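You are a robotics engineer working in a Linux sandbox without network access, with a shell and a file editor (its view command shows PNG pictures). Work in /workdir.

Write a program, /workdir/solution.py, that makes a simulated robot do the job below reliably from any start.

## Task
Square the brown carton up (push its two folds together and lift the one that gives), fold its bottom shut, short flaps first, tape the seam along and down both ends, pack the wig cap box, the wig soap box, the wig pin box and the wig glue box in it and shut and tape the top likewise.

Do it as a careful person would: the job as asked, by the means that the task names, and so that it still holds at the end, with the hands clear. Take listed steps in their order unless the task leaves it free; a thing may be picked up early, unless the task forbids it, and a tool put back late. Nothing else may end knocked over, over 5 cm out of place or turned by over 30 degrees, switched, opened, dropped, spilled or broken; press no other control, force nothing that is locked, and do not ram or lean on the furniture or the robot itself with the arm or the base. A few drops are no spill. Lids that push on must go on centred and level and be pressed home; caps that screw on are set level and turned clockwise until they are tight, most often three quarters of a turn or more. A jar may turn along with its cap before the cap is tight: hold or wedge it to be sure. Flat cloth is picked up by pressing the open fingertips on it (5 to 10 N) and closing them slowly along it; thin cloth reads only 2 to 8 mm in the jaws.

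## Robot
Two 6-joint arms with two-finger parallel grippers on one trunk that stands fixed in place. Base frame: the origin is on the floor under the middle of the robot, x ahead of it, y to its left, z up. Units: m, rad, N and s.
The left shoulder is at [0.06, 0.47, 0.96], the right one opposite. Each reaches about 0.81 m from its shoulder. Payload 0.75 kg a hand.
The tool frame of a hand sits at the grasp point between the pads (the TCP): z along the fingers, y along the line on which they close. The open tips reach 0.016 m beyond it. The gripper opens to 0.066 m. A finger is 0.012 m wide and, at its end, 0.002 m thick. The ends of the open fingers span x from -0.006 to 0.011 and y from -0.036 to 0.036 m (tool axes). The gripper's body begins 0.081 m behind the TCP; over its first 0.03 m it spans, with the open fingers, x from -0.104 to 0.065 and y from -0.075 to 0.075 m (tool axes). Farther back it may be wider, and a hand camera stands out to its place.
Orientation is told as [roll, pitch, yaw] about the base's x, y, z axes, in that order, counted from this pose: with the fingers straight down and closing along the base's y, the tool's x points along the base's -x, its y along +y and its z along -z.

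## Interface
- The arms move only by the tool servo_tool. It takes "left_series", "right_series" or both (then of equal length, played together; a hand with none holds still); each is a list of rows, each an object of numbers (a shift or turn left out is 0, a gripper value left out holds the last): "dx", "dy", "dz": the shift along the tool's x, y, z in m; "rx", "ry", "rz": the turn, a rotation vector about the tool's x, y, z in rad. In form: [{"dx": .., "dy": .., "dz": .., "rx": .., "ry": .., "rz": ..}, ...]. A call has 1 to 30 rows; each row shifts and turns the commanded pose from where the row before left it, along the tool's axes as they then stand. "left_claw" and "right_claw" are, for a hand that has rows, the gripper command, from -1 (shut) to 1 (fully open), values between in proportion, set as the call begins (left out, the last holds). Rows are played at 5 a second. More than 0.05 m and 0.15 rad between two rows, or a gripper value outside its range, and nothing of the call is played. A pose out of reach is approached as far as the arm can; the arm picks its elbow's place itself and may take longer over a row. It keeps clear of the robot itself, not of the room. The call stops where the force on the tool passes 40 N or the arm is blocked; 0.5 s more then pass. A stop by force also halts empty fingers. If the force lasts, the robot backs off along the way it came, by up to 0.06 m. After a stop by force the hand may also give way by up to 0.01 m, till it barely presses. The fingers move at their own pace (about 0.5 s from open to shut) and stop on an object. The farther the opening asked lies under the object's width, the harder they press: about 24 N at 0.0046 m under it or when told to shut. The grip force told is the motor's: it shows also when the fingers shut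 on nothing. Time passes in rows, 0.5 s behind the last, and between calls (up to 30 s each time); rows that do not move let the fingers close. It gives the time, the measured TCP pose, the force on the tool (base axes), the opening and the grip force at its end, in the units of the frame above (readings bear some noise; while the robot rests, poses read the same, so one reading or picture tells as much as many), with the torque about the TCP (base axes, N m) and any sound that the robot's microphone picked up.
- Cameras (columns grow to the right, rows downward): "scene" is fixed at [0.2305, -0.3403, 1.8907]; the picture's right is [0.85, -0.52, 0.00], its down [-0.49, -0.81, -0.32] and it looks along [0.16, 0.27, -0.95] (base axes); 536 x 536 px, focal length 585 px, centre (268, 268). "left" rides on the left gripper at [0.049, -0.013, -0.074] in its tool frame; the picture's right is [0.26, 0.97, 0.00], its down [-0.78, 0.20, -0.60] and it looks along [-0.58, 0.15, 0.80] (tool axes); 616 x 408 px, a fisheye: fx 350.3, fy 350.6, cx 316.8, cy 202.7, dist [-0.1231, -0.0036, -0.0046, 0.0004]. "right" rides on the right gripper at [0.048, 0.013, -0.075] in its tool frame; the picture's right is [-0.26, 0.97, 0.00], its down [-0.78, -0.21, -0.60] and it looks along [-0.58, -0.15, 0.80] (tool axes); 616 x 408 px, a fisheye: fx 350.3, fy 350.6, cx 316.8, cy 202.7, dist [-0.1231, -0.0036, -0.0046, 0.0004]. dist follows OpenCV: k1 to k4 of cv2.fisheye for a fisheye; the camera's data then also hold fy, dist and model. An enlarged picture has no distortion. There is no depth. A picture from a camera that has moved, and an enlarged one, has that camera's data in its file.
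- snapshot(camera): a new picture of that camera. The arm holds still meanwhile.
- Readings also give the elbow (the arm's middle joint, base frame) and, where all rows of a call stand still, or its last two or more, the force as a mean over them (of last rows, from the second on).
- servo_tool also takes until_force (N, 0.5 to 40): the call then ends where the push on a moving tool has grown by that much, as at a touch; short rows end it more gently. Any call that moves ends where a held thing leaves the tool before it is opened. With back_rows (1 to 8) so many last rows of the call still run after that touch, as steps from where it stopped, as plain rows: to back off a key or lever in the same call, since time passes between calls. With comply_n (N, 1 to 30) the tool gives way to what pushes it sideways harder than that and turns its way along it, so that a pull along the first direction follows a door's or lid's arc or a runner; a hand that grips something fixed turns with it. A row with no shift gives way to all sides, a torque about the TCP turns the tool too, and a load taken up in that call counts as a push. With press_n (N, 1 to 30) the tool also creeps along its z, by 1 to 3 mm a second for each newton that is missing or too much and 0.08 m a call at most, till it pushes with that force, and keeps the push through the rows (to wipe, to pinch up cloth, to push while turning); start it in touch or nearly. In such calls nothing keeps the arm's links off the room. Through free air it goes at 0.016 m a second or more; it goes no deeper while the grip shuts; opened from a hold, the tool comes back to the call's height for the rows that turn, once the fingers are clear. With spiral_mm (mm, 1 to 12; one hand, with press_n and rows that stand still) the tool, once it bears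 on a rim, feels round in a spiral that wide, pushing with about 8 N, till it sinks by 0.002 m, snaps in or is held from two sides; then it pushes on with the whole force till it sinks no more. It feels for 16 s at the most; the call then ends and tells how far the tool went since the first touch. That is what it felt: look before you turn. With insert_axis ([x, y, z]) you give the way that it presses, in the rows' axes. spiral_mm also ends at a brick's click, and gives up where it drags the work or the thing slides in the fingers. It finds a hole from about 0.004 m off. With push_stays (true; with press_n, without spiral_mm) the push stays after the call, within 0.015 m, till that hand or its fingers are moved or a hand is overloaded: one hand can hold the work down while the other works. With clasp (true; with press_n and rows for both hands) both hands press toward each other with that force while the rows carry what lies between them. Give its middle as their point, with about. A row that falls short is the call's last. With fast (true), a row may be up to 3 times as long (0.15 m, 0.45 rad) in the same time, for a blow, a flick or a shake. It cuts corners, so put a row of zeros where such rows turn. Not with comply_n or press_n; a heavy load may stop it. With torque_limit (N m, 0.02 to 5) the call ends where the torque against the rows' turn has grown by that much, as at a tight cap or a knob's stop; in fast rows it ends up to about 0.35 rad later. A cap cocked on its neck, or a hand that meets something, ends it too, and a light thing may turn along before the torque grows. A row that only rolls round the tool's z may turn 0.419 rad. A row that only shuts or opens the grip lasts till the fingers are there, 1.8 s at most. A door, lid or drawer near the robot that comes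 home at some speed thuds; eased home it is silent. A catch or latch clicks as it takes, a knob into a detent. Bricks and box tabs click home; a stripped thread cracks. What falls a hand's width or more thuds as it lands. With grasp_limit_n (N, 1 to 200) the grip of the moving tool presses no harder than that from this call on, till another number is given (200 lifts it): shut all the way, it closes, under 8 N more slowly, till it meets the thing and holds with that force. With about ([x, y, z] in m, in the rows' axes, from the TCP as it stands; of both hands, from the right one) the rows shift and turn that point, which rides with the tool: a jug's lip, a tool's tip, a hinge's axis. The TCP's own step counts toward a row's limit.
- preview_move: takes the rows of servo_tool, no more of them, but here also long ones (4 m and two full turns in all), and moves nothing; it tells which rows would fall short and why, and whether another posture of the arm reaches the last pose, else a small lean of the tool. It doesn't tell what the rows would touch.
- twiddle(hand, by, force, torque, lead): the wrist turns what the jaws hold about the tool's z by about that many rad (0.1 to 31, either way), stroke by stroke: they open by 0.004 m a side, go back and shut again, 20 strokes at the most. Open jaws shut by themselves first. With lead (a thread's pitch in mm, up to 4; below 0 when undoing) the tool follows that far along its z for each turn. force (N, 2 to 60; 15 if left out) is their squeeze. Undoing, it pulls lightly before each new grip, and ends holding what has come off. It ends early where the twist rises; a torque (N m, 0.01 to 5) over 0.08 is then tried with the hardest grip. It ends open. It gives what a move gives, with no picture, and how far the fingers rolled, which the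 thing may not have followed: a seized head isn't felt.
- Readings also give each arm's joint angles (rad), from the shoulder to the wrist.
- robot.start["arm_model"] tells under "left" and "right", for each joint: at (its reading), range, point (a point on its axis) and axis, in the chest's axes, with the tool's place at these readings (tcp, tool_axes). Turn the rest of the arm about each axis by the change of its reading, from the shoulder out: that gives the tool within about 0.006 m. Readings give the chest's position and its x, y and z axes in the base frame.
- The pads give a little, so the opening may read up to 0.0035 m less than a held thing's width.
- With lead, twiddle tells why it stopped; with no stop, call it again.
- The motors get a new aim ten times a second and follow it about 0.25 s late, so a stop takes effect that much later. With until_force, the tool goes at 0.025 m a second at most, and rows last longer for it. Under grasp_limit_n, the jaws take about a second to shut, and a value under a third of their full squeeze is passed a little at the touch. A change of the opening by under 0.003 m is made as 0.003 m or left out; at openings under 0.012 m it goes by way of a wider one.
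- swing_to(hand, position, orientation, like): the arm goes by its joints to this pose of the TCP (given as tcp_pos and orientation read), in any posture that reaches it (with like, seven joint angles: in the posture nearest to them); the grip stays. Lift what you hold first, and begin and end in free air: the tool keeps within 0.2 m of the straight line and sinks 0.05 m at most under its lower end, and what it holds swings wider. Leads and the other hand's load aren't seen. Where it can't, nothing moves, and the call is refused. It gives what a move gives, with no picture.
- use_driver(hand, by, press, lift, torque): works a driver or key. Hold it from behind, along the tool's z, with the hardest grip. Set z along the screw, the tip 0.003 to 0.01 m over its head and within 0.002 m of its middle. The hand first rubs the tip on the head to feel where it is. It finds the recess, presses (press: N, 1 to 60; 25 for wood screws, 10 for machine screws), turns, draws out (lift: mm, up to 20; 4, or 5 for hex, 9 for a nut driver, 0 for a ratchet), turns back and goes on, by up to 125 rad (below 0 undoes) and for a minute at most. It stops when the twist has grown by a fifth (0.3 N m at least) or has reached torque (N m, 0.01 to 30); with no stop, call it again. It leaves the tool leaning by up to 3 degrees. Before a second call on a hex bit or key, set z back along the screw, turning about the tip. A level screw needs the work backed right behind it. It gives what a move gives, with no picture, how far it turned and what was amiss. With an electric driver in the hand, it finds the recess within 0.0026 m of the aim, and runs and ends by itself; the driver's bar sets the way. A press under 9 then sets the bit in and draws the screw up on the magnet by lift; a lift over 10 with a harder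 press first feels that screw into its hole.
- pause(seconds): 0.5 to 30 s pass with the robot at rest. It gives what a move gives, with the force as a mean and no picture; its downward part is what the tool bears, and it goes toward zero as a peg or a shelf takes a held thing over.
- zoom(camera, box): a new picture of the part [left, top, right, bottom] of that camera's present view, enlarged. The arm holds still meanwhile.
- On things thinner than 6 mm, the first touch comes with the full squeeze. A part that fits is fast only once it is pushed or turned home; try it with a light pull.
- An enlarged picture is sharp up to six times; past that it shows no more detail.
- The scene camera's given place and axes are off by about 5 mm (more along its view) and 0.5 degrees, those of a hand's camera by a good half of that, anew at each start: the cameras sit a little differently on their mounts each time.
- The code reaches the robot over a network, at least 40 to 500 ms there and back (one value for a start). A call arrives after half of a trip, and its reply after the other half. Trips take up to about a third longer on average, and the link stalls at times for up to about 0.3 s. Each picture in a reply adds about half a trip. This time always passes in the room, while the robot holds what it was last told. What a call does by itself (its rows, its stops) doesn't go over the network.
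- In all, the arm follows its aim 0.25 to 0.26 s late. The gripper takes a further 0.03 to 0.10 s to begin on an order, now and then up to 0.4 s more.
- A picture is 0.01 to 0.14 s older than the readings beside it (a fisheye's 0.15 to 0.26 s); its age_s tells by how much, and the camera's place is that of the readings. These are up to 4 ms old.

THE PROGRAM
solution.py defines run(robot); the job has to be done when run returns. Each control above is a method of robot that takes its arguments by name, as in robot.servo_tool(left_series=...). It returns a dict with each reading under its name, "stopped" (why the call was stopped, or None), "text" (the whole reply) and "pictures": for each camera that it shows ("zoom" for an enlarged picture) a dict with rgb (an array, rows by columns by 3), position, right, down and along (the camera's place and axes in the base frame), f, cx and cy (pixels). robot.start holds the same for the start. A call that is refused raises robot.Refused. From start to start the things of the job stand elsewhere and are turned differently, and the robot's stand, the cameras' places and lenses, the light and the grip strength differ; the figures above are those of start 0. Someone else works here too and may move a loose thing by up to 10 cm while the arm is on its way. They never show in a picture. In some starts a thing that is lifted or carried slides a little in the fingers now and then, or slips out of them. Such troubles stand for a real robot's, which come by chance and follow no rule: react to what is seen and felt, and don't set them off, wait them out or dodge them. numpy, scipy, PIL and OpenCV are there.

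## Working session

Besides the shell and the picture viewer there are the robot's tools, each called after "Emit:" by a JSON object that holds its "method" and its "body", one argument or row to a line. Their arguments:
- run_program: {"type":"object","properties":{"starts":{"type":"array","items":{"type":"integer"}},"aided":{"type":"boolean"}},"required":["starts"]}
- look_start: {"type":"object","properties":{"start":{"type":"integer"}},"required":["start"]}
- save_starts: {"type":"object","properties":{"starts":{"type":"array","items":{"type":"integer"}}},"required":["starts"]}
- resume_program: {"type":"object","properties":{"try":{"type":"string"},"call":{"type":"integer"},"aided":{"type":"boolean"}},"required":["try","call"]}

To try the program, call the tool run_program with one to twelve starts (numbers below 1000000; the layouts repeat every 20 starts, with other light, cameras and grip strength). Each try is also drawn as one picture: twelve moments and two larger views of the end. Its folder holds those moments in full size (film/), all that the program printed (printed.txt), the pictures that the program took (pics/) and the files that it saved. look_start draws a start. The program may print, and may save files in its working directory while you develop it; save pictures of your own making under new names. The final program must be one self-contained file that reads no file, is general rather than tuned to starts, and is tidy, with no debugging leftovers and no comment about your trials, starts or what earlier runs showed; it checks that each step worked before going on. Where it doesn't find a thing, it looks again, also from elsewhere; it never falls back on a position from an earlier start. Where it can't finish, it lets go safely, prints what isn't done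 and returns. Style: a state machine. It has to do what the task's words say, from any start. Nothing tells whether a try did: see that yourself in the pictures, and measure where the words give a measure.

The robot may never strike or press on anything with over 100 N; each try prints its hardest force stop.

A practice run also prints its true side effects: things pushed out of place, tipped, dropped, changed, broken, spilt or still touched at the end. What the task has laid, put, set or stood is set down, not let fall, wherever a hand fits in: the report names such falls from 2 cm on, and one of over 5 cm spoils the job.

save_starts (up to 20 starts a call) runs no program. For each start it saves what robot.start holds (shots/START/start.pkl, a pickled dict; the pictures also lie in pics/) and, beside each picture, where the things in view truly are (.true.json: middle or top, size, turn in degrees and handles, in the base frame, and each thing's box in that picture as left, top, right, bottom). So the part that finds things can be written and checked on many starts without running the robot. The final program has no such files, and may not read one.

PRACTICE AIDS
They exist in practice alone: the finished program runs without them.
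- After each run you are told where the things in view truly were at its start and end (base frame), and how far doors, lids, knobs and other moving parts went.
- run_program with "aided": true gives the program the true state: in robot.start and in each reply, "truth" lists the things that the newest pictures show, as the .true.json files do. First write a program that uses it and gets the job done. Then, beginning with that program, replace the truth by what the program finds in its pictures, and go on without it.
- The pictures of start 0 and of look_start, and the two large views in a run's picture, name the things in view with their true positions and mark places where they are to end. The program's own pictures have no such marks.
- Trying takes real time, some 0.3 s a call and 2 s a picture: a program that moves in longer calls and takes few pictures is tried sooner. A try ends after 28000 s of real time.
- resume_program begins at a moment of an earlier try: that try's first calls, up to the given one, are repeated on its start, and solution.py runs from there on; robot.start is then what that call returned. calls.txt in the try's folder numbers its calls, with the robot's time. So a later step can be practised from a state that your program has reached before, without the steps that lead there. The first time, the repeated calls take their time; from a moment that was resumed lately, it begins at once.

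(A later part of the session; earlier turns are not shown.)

```bash
cd /workdir; ls -la . src exp tools; ls runs 2>/dev/null | tail -20
```

```text
.:
total 96
drwxr-xr-x  9 agent agent  4096 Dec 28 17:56 .
drwxr-xr-x 22 root  root   4096 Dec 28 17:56 ..
drwxr-xr-x  2 agent agent  4096 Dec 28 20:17 exp
drwxr-xr-x  2 agent agent  4096 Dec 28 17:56 pics
drwxr-xr-x 48 agent agent  4096 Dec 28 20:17 runs
drwxr-xr-x 22 agent agent  4096 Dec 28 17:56 shots
-rw-r--r--  1 agent agent 47932 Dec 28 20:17 solution.py
drwxr-xr-x  2 agent agent  4096 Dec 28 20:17 src
drwxr-xr-x  3 agent agent  4096 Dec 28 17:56 start0
drwxr-xr-x  2 agent agent  4096 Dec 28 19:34 tools

exp:
total 116
drwxr-xr-x 2 agent agent 4096 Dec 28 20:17 .
drwxr-xr-x 9 agent agent 4096 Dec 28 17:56 ..
-rw-r--r-- 1 agent agent  285 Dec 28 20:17 c1.py
-rw-r--r-- 1 agent agent 7281 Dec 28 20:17 dev.py
-rw-r--r-- 1 agent agent 2286 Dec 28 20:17 dev2.py
-rw-r--r-- 1 agent agent 2084 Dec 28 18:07 e1.py
-rw-r--r-- 1 agent agent 3508 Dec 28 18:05 e2.py
-rw-r--r-- 1 agent agent 2277 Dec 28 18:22 e3.py
-rw-r--r-- 1 agent agent 2841 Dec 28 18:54 e4.py
-rw-r--r-- 1 agent agent 2285 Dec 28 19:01 e5.py
-rw-r--r-- 1 agent agent 2624 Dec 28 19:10 e6.py
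-rw-r--r-- 1 agent agent 3193 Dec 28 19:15 e7.py
-rw-r--r-- 1 agent agent 3863 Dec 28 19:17 e8.py
-rw-r--r-- 1 agent agent 3371 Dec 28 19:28 e9.py
-rw-r--r-- 1 agent agent 1775 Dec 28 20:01 f1.py
-rw-r--r-- 1 agent agent 2030 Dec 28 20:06 f2.py
-rw-r--r-- 1 agent agent 2016 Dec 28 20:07 f3.py
-rw-r--r-- 1 agent agent 1342 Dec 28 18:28 g1.py
-rw-r--r-- 1 agent agent 1133 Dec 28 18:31 g2.py
-rw-r--r-- 1 agent agent 1295 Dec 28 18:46 g3.py
-rw-r--r-- 1 agent agent  989 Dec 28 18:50 g4.py
-rw-r--r-- 1 agent agent  716 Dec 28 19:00 h1.py
-rw-r--r-- 1 agent agent 1807 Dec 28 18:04 ident.py
-rw-r--r-- 1 agent agent 2728 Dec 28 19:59 p1.py
-rw-r--r-- 1 agent agent 3812 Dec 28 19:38 r1.py
-rw-r--r-- 1 agent agent 3963 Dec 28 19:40 r2.py
-rw-r--r-- 1 agent agent 2061 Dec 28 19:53 r3.py
-rw-r--r-- 1 agent agent 3315 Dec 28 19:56 r4.py

src:
total 48
drwxr-xr-x 2 agent agent 4096 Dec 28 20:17 .
drwxr-xr-x 9 agent agent 4096 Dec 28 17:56 ..
-rw-r--r-- 1 agent agent 3904 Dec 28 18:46 a_base.py
-rw-r--r-- 1 agent agent 8144 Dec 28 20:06 b_arms.py
-rw-r--r-- 1 agent agent 3261 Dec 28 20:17 c_carton.py
-rw-r--r-- 1 agent agent 9125 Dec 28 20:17 d_plan.py
-rw-r--r-- 1 agent agent 2741 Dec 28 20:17 m_hands.py
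-rw-r--r-- 1 agent agent 6885 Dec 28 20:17 p_flaps.py

tools:
total 32
drwxr-xr-x 2 agent agent 4096 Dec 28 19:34 .
drwxr-xr-x 9 agent agent 4096 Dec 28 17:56 ..
-rw-r--r-- 1 agent agent  594 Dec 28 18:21 hist.py
-rwxr-xr-x 1 agent agent  390 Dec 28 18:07 last.sh
-rw-r--r-- 1 agent agent 1069 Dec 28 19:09 lay.py
-rw-r--r-- 1 agent agent  561 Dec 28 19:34 mk.py
-rw-r--r-- 1 agent agent  645 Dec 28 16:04 mont.py
-rw-r--r-- 1 agent agent 1958 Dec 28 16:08 rect.py
025_start9
026_start9
027_start9
028_start9
029_start9
030_start9
031_start9
032_start9
033_start9
034_start9
035_start9
036_start9
037_start9
038_start9
039_start9
040_start9
041_start9
042_start9
043_start9
044_start9
```

```bash
cd /workdir; cat src/a_base.py src/b_arms.py
```

```text
import numpy as np
import cv2
from scipy.optimize import least_squares
from scipy.spatial.transform import Rotation

X, Y, Z = np.eye(3)
HANDS = ("left", "right")
SIDE = {"left": 1.0, "right": -1.0}
DOWN = np.diag([-1.0, 1.0, -1.0])
rad = np.radians


# ---------------------------------------------------------------- geometry

def unit(v):
    v = np.asarray(v, float)
    return v / (np.linalg.norm(v, axis=-1, keepdims=True) + 1e-12)


def rot(axis, angle=1.0):
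    return cv2.Rodrigues(np.asarray(axis, float) * angle)[0]


def rotvec(R):
    return Rotation.from_matrix(R).as_rotvec()


def pose(p=(0, 0, 0), R=None):
    T = np.eye(4)
    T[:3, 3] = p
    if R is not None:
        T[:3, :3] = R
    return T


def inv(T):
    return pose(-T[:3, :3].T @ T[:3, 3], T[:3, :3].T)


def apply(T, points):
    return np.asarray(points, float) @ T[:3, :3].T + T[:3, 3]


def shifted(T, d):
    return pose(T[:3, 3] + d, T[:3, :3])


def aim(along, closing):
    """Tool axes with the fingers along one direction, closing as nearly as can be along another."""
    z = unit(along)
    y = unit(closing - z * (z @ closing))
    return np.column_stack([np.cross(y, z), y, z])


def blend(A, B, t):
    turn = rotvec(A[:3, :3].T @ B[:3, :3])
    return pose(A[:3, 3] * (1 - t) + B[:3, 3] * t, A[:3, :3] @ rot(turn, t))


def gap(A, B):
    return np.linalg.norm(A[:3, 3] - B[:3, 3]), np.linalg.norm(rotvec(A[:3, :3].T @ B[:3, :3]))


def wrap(a, period=2 * np.pi):
    return (a + period / 2) % period - period / 2


# ---------------------------------------------------------------- arm kinematics

UPPER, ELBOW_SET, FOREARM, HAND = 0.3, 0.06, 0.3, 0.2
Q_LOW = np.array([-3.05, -1.81, 0.04, -3.05, -1.83, -3.05])
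Q_HIGH = np.array([3.05, 1.22, 3.10, 3.05, 2.19, 3.05])
STRETCHED = 0.5


def shoulder(hand):
    return np.array([0.06, 0.47 * SIDE[hand], 0.96])


def forward(hand, q):
    """Tool pose for six joint angles, all counted as on the right arm."""
    base = rot(Z, q[0])
    fore = base @ rot(Y, q[1] + q[2])
    R = fore @ rot(Z, q[3]) @ rot(Y, q[4]) @ rot(Z, q[5])
    elbow = shoulder(hand) + base @ rot(Y, q[1]) @ [ELBOW_SET, 0, UPPER]
    return pose(elbow + FOREARM * fore[:, 2] + HAND * R[:, 2], R)


def inverse(hand, T, near):
    """Joint angles for a tool pose, in the wrist posture nearest to the given angles."""
    w = T[:3, 3] - HAND * T[:3, 2] - shoulder(hand)
    upper, bend = np.hypot(UPPER, ELBOW_SET), np.arctan2(ELBOW_SET, UPPER)
    elbow = np.arccos(np.clip((w @ w - upper ** 2 - FOREARM ** 2) / (2 * upper * FOREARM), -1, 1))
    lean = np.arctan2(np.hypot(w[0], w[1]), w[2])
    lean -= np.arctan2(FOREARM * np.sin(elbow), upper + FOREARM * np.cos(elbow))
    arm = [np.arctan2(w[1], w[0]), lean - bend, elbow + bend]
    M = (rot(Z, arm[0]) @ rot(Y, arm[1] + arm[2])).T @ T[:3, :3]
    options = []
    for s in (1, -1):
        wrist = [np.arctan2(s * M[1, 2], s * M[0, 2]), s * np.arccos(np.clip(M[2, 2], -1, 1)),
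                 np.arctan2(s * M[2, 1], -s * M[2, 0])]
        q = np.array(arm + wrist)
        options.append(near + wrap(q - near))
    return min(options, key=lambda q: np.abs(q - near).sum())


def room(q):
    """How far a posture keeps from the ends of the joints and from a stretched elbow."""
    return min((q - Q_LOW).min(), (Q_HIGH - q).min(), q[2] - STRETCHED)


def read_pose(reply, hand):
    R = Rotation.from_euler("xyz", reply[hand + "_orientation"]).as_matrix() @ DOWN
    return pose(reply[hand + "_tcp_pos"], R)


def read_joints(reply, hand):
    s = -SIDE[hand]
    return np.array(reply[hand + "_joint angles"])[[0, 1, 3, 4, 5, 6]] * [s, 1, 1, s, 1, s]


def rows_for(start, path):
    rows = []
    for T in path:
        step = inv(start) @ T
        values = np.r_[step[:3, 3], rotvec(step[:3, :3])]
        rows.append(dict(zip(("dx", "dy", "dz", "rx", "ry", "rz"), map(float, values))))
        start = T
    return rows


# ---------------------------------------------------------------- motion

STIFFNESS = np.array([140.0, 110.0, 380.0, 60.0, 120.0, 20.0])
JAW = 0.066
TIP = 0.016
TABLE = 0.74


class Trouble(Exception):
    """A step did not work out."""


def yielding(hand, q, T):
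    """How far each joint sags under the arm's weight, and how far its friction holds it back."""
    base, top = rot(Z, q[0]), shoulder(hand)
    out = base[:, 0]
    elbow = top + base @ rot(Y, q[1]) @ [ELBOW_SET, 0, UPPER]
    wrist, palm = T[:3, 3] - HAND * T[:3, 2], T[:3, 3] - 0.1 * T[:3, 2]
    fore = base @ rot(Y, q[1] + q[2])
    droop = np.cross(T[:3, 2], -Z)
    at_shoulder = ((palm - top) + 0.8 * (wrist - top) + 0.9 * (elbow - top)) @ out
    at_elbow = ((palm - elbow) + 0.6 * (wrist - elbow)) @ out
    sag = [0, 1 + 22.5 * at_shoulder, 14 * at_elbow, 6.5 * droop @ fore[:, 2], 4 * droop @ (fore @ rot(Z, q[3]))[:, 1], 0]
    friction = [3, 6.4 + 14.5 * abs(at_shoulder), 4.6 + 7 * abs(at_elbow), 4.5, 4, 3]
    return np.array(sag) / 1000, np.array(friction) / 1000


def torques(hand, q, T, force):
    """The joint torques with which the tool exerts a force."""
    base, top, tip = rot(Z, q[0]), shoulder(hand), T[:3, 3]
    elbow = top + base @ rot(Y, q[1]) @ [ELBOW_SET, 0, UPPER]
    wrist, fore = tip - HAND * T[:3, 2], base @ rot(Y, q[1] + q[2])
    axes = [Z, base[:, 1], base[:, 1], fore[:, 2], (fore @ rot(Z, q[3]))[:, 1], T[:3, 2]]
    return np.array([a @ np.cross(tip - p, force) for a, p in zip(axes, [top, top, elbow, wrist, wrist, wrist])])


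class Arm:
    """What was commanded of one arm, and where it was read to be."""

    def __init__(self, hand):
        self.hand = hand
        self.lead = np.zeros(6)
        self.trim = np.zeros(6)
        self.push = np.zeros(3)
        self.sent = self.goal = self.q = None

    def read(self, reply):
        self.at = read_pose(reply, self.hand)
        self.joints = inverse(self.hand, self.at, read_joints(reply, self.hand))
        self.width = reply[self.hand + "_grip_width"]
        self.force = np.array(reply[self.hand + "_contact_force"])

    def command_for(self, T):
        """The pose to ask for so that the arm, held back by its friction, comes to T."""
        q = inverse(self.hand, T, self.q)
        sag, self.friction = yielding(self.hand, q, T)
        self.lead = np.clip(self.lead + 5.0 * (q - self.q), -self.friction, self.friction)
        self.trim *= np.exp(-np.abs(q - self.q).max() / 0.3)
        self.q, self.goal = q, T
        give = torques(self.hand, q, T, self.push) / STIFFNESS
        return forward(self.hand, q - sag + give + self.lead + self.trim)

    def restart(self, sent):
        """Go on from where the arm is, given what it was last commanded."""
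        self.sent, self.goal, self.q = sent, self.at, self.joints
        self.lead, self.trim, self.push = np.zeros(6), np.zeros(6), np.zeros(3)

    def miss(self):
        return self.at[:3, 3] - self.goal[:3, 3]


class Body:
    """Both arms, moved along paths that are given in the base frame."""

    def __init__(self, robot):
        self.robot = robot
        self.arms = {hand: Arm(hand) for hand in HANDS}
        self.take(robot.start)

    def __getitem__(self, hand):
        return self.arms[hand]

    def take(self, reply):
        self.reply = reply
        for arm in self.arms.values():
            arm.read(reply)
        return reply

    def swing(self, hand, T, like=None):
        """Go by the joints to a pose; afterwards the commanded pose is known exactly."""
        arm = self[hand]
        q = inverse(hand, T, arm.joints if like is None else like)
        sent = forward(hand, q - yielding(hand, q, T)[0])
        s = -SIDE[hand]
        angles = Rotation.from_matrix(sent[:3, :3] @ DOWN).as_euler("xyz")
        self.take(self.robot.swing_to(hand=hand, position=sent[:3, 3].tolist(), orientation=angles.tolist(),
                                      like=np.insert(q * [s, 1, 1, s, 1, s], 2, 0.0).tolist()))
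        arm.restart(sent)

    def play(self, commands, claws, **options):
        count = max(len(c) for c in commands.values())
        for first in range(0, count, 30):
            call = dict(options)
            for hand, path in commands.items():
                arm, part = self[hand], path[first:first + 30]
                call[hand + "_series"] = rows_for(arm.sent, part)
                arm.sent = part[-1]
                if hand in claws:
                    call[hand + "_claw"] = float(np.clip(2 * claws[hand] / JAW - 1, -1, 1))
            if self.take(self.robot.servo_tool(**call))["stopped"]:
                for hand in commands:
                    arm = self[hand]
                    arm.restart(forward(hand, arm.joints - yielding(hand, arm.joints, arm.at)[0]))
                raise Trouble("the move was stopped: %s" % self.reply["stopped"])

    def move(self, speed=0.12, claws=None, push=None, rows=1, **paths):
        """Run hands through equally many poses, in step with each other.

        push gives the forces that hands are to exert at the end; they grow evenly on the way.
        """
        paths = {h: [self[h].goal] + (p if isinstance(p, list) else [p]) for h, p in paths.items()}
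        legs = len(next(iter(paths.values()))) - 1
        cost = [max(max(d / (0.2 * speed), a / min(0.1, speed)) for d, a in (gap(p[i], p[i + 1]) for p in paths.values()))
                for i in range(legs)]
        marks = np.r_[0, np.cumsum(np.array(cost) + 1e-6)]
        count = max(int(np.ceil(marks[-1])), rows)
        shares = np.linspace(0, 1, count + 1)[1:]
        places = np.interp(shares * marks[-1], marks, np.arange(legs + 1))
        steps = np.minimum(places.astype(int), legs - 1)
        tracks = {h: [blend(p[i], p[i + 1], at - i) for i, at in zip(steps, places)] for h, p in paths.items()}
        for hand, track in tracks.items():
            q = self[hand].q
            for T in track:
                q, before = inverse(hand, T, q), q
                if room(q) < 0 or np.abs(q - before).max() > 0.45:
                    raise Trouble("the %s arm can't go through %s %s" % (hand, T[:3, 3].round(2), q.round(2)))
        commands = {}
        for hand, track in tracks.items():
            arm = self[hand]
            before = arm.push
            after = np.asarray((push or {}).get(hand, before), float)
            commands[hand] = []
            for share, T in zip(shares, track):
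                arm.push = before + (after - before) * share
                commands[hand].append(arm.command_for(T))
        self.play(commands, claws or {})

    def settle(self, *hands, within=0.0015, tries=3):
        """Work off what the free hands still lack of their goals."""
        for _ in range(tries):
            commands = {}
            for hand in hands:
                arm = self[hand]
                if np.linalg.norm(arm.miss()) > within:
                    lack = arm.q - arm.joints
                    turned = (lack * arm.lead < 0) & (np.abs(lack) > 0.002)
                    arm.trim += np.clip(lack, -0.03, 0.03) * np.where(turned, 0.5, 1.0)
                    arm.lead = np.where(turned, np.sign(lack) * arm.friction * 0.8, arm.lead)
                    commands[hand] = [arm.command_for(arm.goal)] * 2
            if not commands:
                return
            self.play(commands, {})

    def grip(self, rows=4, limit=None, **widths):
        options = {} if limit is None else {"grasp_limit_n": limit}
        self.play({hand: [self[hand].sent] * rows for hand in widths}, widths, **options)

    def touch(self, hand, way, most, first=0.004, step=0.004, lag=0.0035):
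        """Creep on until the hand stays behind its goal; returns the pose at which it bears."""
        arm = self[hand]
        start, slack, gone = arm.goal, arm.miss() @ way, first
        while gone < most + step:
            self.move(0.03, **{hand: shifted(start, way * gone)})
            if arm.miss() @ way < min(slack, 0.0) - lag:
                reached = (arm.at[:3, 3] - start[:3, 3]) @ way
                return shifted(start, way * reached)
            gone += step
        return None
```

```bash
cd /workdir; cat src/c_carton.py src/d_plan.py
```

```text
# ---------------------------------------------------------------- the carton

LENGTH, WIDTH, HEIGHT, FLAP, CARD = 0.22, 0.15, 0.101, 0.076, 0.0035
WALLS = ("front", "left", "back", "right")
ENDS = {"lower": -1.0, "upper": 1.0}
FLAPS = [(wall, end) for end in ENDS for wall in WALLS]


class Carton:
    """Pose and shape. Its x runs along the seams to the left, its y from front to back wall, its z along the tube."""

    def __init__(self, T, corner=np.pi / 2, flaps=(0,) * 8):
        self.T, self.corner, self.flaps = T, corner, np.array(flaps, float)

    def at(self, T):
        return Carton(T, self.corner, self.flaps)

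    def folded(self, walls, angle):
        """The same carton with the upper flaps of some walls at another angle."""
        flaps = self.flaps.copy()
        flaps[[FLAPS.index((wall, "upper")) for wall in walls]] = angle
        return Carton(self.T, self.corner, flaps)

    def flipped(self):
        """The same carton, told with its two ends swapped."""
        return Carton(self.T @ np.diag([1.0, -1, -1, 1]), np.pi - self.corner, self.flaps[[6, 5, 4, 7, 2, 1, 0, 3]])

    def panels(self):
        """By name: a frame at the middle (x along the hinge, z out of the carton) and the half sizes."""
        slant = np.array([-np.cos(self.corner), np.sin(self.corner), 0])
        found = {}
        for wall, along, middle, size, half in (("front", X, -slant * WIDTH / 2, LENGTH, HEIGHT / 2),
                                                ("left", slant, X * LENGTH / 2, WIDTH, HEIGHT / 2 - CARD),
                                                ("back", -X, slant * WIDTH / 2, LENGTH, HEIGHT / 2),
                                                ("right", -slant, -X * LENGTH / 2, WIDTH, HEIGHT / 2 - CARD)):
            out = np.array([along[1], -along[0], 0])
            middle = middle + out * CARD / 2
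            found[wall] = self.T @ pose(middle, np.array([along, Z, out]).T), np.array([size / 2, half, CARD / 2])
            for end, s in ENDS.items():
                angle = self.flaps[FLAPS.index((wall, end))]
                reach = s * Z * np.cos(angle) - out * np.sin(angle)
                axes = np.array([s * along, reach, out * np.cos(angle) + s * Z * np.sin(angle)]).T
                found[wall, end] = (self.T @ pose(middle + s * half * Z + reach * FLAP / 2, axes),
                                    np.array([size / 2 - 0.001, FLAP / 2, CARD / 2]))
        return found

    def blocks(self, but=()):
        return [panel for name, panel in self.panels().items() if name not in but]

    def corners(self):
        signs = np.array([(i, j, k) for i in (-1, 1) for j in (-1, 1) for k in (-1, 1)])
        return np.concatenate([apply(T, signs * half) for T, half in self.blocks()])

    def on_table(self, R, place, lift=0.0):
        """The same carton turned to these axes, its middle over a place and its lowest edge on the table."""
        low = self.at(pose(R=R)).corners()[:, 2].min()
        return self.at(pose([place[0], place[1], TABLE + lift - low], R))

    def on_flap(self, wall, r, off=0.0):
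        """A point on the outside of an upper flap, this far from the middle of its hinge."""
        return apply(self.panels()[wall, "upper"][0], [0, r - FLAP / 2, CARD / 2 + off])




# ---------------------------------------------------------------- keeping clear

def hand_balls(hand, width):
    """The hand as balls (x, y, z, radius) in its tool frame; the fingertips come first."""
    balls = []
    for back in (3, 11, 20, 30, 42, 55, 68, 80):
        radius, half = min(2.5 + 0.1 * back, 9), min(5.3 + 0.27 * back, 27)
        across = 500 * width + min(1 + 0.44 * back, 27) - radius
        balls += [(x * (half - radius), s * across, back, radius) for s in (-1, 1) for x in (-1, 1)]
    balls += [(x, y, 102, 13) for x in (-8, 8) for y in np.linspace(-63, 63, 8)]
    balls += [(52, -13 * SIDE[hand], 95, 16), (34, -13 * SIDE[hand], 108, 12), (-42, 0, 140, 15)]
    balls += [(x, y, back, 16) for x in (-70, -90) for y in (-10, 10) for back in (133, 146)]
    balls += [(0, 0, back, 32) for back in (132, 160, 188, 216)]
    return np.array(balls) * [0.001, 0.001, -0.001, 0.001] + [0, 0, TIP, 0]


FINGERTIPS = 16


def arm_balls(hand, q, T, shape):
    """Centres and radii of hand and forearm for a row of postures."""
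    lean = q[:, 1] + q[:, 2]
    fore = np.stack([np.cos(q[:, 0]) * np.sin(lean), np.sin(q[:, 0]) * np.sin(lean), np.cos(lean)], -1)
    wrist = T[:, :3, 3] - HAND * T[:, :3, 2]
    links = wrist[:, None] - fore[:, None] * np.linspace(0.04, FOREARM, 6)[:, None]
    centres = np.einsum("nij,bj->nbi", T[:, :3, :3], shape[:, :3]) + T[:, None, :3, 3]
    return np.concatenate([centres, links], 1), np.r_[shape[:, 3], np.full(6, 0.035)]


def distances(points, blocks):
    """How far each point lies from the nearest of some blocks, given as (frame, half sizes)."""
    if not blocks:
        return np.full(points.shape[:-1], np.inf)
    frames, halves = np.array([b[0] for b in blocks]), np.array([b[1] for b in blocks])
    axes = frames[:, :3, :3].transpose(1, 0, 2).reshape(3, -1)
    origins = np.einsum("mi,mij->mj", frames[:, :3, 3], frames[:, :3, :3])
    beyond = np.abs((points @ axes).reshape(*points.shape[:-1], -1, 3) - origins) - halves
    return (np.linalg.norm(np.maximum(beyond, 0), axis=-1) + np.minimum(beyond.max(-1), 0)).min(-1)


def block(low, high):
    low, high = np.array(low, float), np.array(high, float)
    return pose((low + high) / 2), (high - low) / 2


TRUNK = [block((-0.4, -0.7, 0.3), (0.16, 0.7, 0.89))]
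TABLE_TOP = block((-1, -2, 0), (2, 2, TABLE))


def postures(hand, T):
    """Joint angles for a row of poses: with the wrist bent one way, and bent the other."""
    w = T[:, :3, 3] - HAND * T[:, :3, 2] - shoulder(hand)
    upper, bend = np.hypot(UPPER, ELBOW_SET), np.arctan2(ELBOW_SET, UPPER)
    cosine = ((w * w).sum(1) - upper ** 2 - FOREARM ** 2) / (2 * upper * FOREARM)
    elbow = np.arccos(np.clip(cosine, -1, 1))
    lean = np.arctan2(np.hypot(w[:, 0], w[:, 1]), w[:, 2])
    lean -= np.arctan2(FOREARM * np.sin(elbow), upper + FOREARM * np.cos(elbow))
    arm = [np.arctan2(w[:, 1], w[:, 0]), lean - bend, elbow + bend - np.maximum(cosine - 1, 0)]
    fore = Rotation.from_euler("ZY", np.column_stack([arm[0], lean + elbow])).as_matrix()
    M = fore.transpose(0, 2, 1) @ T[:, :3, :3]
    return [np.column_stack(arm + [np.arctan2(s * M[:, 1, 2], s * M[:, 0, 2]), s * np.arccos(np.clip(M[:, 2, 2], -1, 1)),
                                   np.arctan2(s * M[:, 2, 1], -s * M[:, 2, 0])]) for s in (1, -1)]


def strain(q):
    """A cost for a row of postures; from 100 on they can't be gone through."""
    ends = np.minimum(q - Q_LOW, Q_HIGH - q).min()
    elbow, wrist = q[:, 2].min() - STRETCHED, np.abs(q[:, 4]).min()
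    jump = np.abs(np.diff(q, axis=0)).max() if len(q) > 1 else 0
    lack = max(0.08 - ends, 0.04 - elbow, 0.15 - wrist, jump - 1.2)
    return (100 + 100 * lack if lack > 0 else 0) + sum(
        weight * max(0, 1 - value / ample) ** 2 for weight, value, ample in ((4, ends, 0.5), (6, elbow, 0.6), (5, wrist, 0.6)))


def dense(path, step=0.02, turn=0.15):
    """A path with poses filled in, and for each of them the number of the nearest given pose."""
    poses, numbers = [path[0]], [0]
    for i, (A, B) in enumerate(zip(path, path[1:])):
        far, angle = gap(A, B)
        count = int(max(far / step, angle / turn)) + 1
        poses += [blend(A, B, (k + 1) / count) for k in range(count)]
        numbers += [i + round((k + 1) / count) for k in range(count)]
    return np.array(poses), np.array(numbers)


def arm_blocks(hand, q, width):
    """An arm as blocks, for the other one to keep clear of."""
    T = forward(hand, q)
    parts = [((0, 0, 17), (11, 500 * width + 10, 18)), ((0, 0, 62), (26, 500 * width + 26, 27)), ((0, 0, 102), (21, 76, 13)),
             ((45, -13 * SIDE[hand], 100), (22, 16, 20)), ((-68, 0, 139), (38, 26, 22)), ((0, 0, 180), (32, 32, 68))]
    blocks = [(T @ pose(np.array(at) * [0.001, 0.001, -0.001] + TIP * Z), np.array(half) / 1000) for at, half in parts]
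    fore = rot(Z, q[0]) @ rot(Y, q[1] + q[2])
    return blocks + [(pose(T[:3, 3] - HAND * T[:3, 2] - fore[:, 2] * FOREARM / 2, fore), np.array([0.035, 0.035, 0.18]))]


def gaps(hand, q, T, shape, blocks, skip=0):
    """The least gap between the arm and the blocks in each of some postures."""
    centres, radii = arm_balls(hand, q, T, shape)
    return (distances(centres[:, skip:], blocks) - radii[skip:]).min(1)


def tight(room_left, ample):
    return 8 * max(0, 1 - room_left / ample) ** 2


class Way:
    """A path for one hand, with the joint angles that go with it and its cost."""

    def __init__(self, hand, key, path, q, cost):
        self.hand, self.key, self.path, self.q, self.cost = hand, key, path, q, cost
        self.gap = self.graze = np.inf


def choose(hand, options, shape, fixed, scenes=None, near=None, ample=0.02):
    """The best of some paths, given as (key, cost, poses).

    scenes gives, for a key, two lists of blocks for each pose: those to keep clear of, and those that the fingertips work on.
    """
    ways = []
    for key, cost, path in options:
        for q in postures(hand, np.array(path)):
            away = 0 if near is None else 0.2 * np.abs(q[0] - near)[3:].sum()
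            ways.append(Way(hand, key, path, q, cost + strain(q) + away))
    ways.sort(key=lambda way: way.cost)
    best = None
    for way in ways:
        if best is not None and way.cost >= best.cost:
            break
        T, bare = np.array(way.path), way.cost
        way.gap = min(gaps(hand, way.q, T, shape, fixed).min(), gaps(hand, way.q, T, shape, [TABLE_TOP], 2 * FINGERTIPS).min())
        way.cost = bare + tight(way.gap, ample)
        for i, (avoided, touched) in list(enumerate(scenes(way.key) if scenes else []))[::-1]:
            if best is not None and way.cost >= best.cost:
                break
            way.gap = min(way.gap, gaps(hand, way.q[i:i + 1], T[i:i + 1], shape, avoided)[0])
            way.graze = min(way.graze, gaps(hand, way.q[i:i + 1], T[i:i + 1], shape, touched, FINGERTIPS)[0])
            way.cost = bare + tight(way.gap, ample) + tight(way.graze + 0.004, 0.012) / 2
        if best is None or way.cost < best.cost:
            best = way
    return best


def detours(hand, start, goal, shape, blocks):
    """Ways from one posture to another: straight away, a swing by the joints, and straight in; the best first."""
    def straight(q, rise, inward):
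        T = forward(hand, q)
        back = unit((shoulder(hand) - T[:3, 3]) * [1, 1, 0])
        poses, postures_on_it = dense([T, shifted(T, rise * Z + inward * back)])[0], [q]
        for P in poses[1:]:
            postures_on_it.append(inverse(hand, P, postures_on_it[-1]))
        Q = np.array(postures_on_it)
        if rise + inward == 0:
            return 0, q
        clear = gaps(hand, Q, poses, shape, blocks)
        stuck = min(room(p) for p in Q[1:]) < 0.02 or np.abs(np.diff(Q, axis=0)).max() > 0.4
        return 0.6 + 4 * (rise + inward) + 100 * stuck + 3 * tight(clear[1:].min() + 0.002, min(max(clear[0], 0.004), 0.02)), Q[-1]

    def swung(*through):
        cost = 0
        for a, b in zip(through, through[1:]):
            Q = np.linspace(a, b, int(np.abs(b - a).max() / 0.08) + 2)
            T = np.array([forward(hand, q) for q in Q])
            chord = np.linspace(T[0, :3, 3], T[-1, :3, 3], len(T))
            strays = np.linalg.norm(T[:, :3, 3] - chord, axis=1).max() > 0.18 or T[:, 2, 3].min() < chord[:, 2].min() - 0.04
            cost += 0.5 + 50 * strays + 3 * tight(gaps(hand, Q, T, shape, blocks).min(), 0.045)
        return cost

    steps = ((0, 0), (0.04, 0), (0.08, 0.03), (0.14, 0.08), (0.2, 0.12), (0.03, 0.08), (0.08, 0.16), (0.3, 0.15))
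    outs, ins = ([straight(q, *step) for step in steps] for q in (start, goal))
    found = []
    for cost, a, b in sorted(((c + d, a, b) for c, a in outs for d, b in ins), key=lambda way: way[0]):
        if found and cost + 0.5 > min(way[0] for way in found) + 0.5:
            break
        found.append((cost + swung(a, b), [a, b]))
        if found[-1][0] > cost + 2:
            middle = np.r_[0.6 * (a[0] + b[0]) / 2, -0.5, 1.7, (a[3:] + b[3:]) / 2]
            found.append((cost + swung(a, middle, b), [a, middle, b]))
    return sorted(found, key=lambda way: way[0])
```

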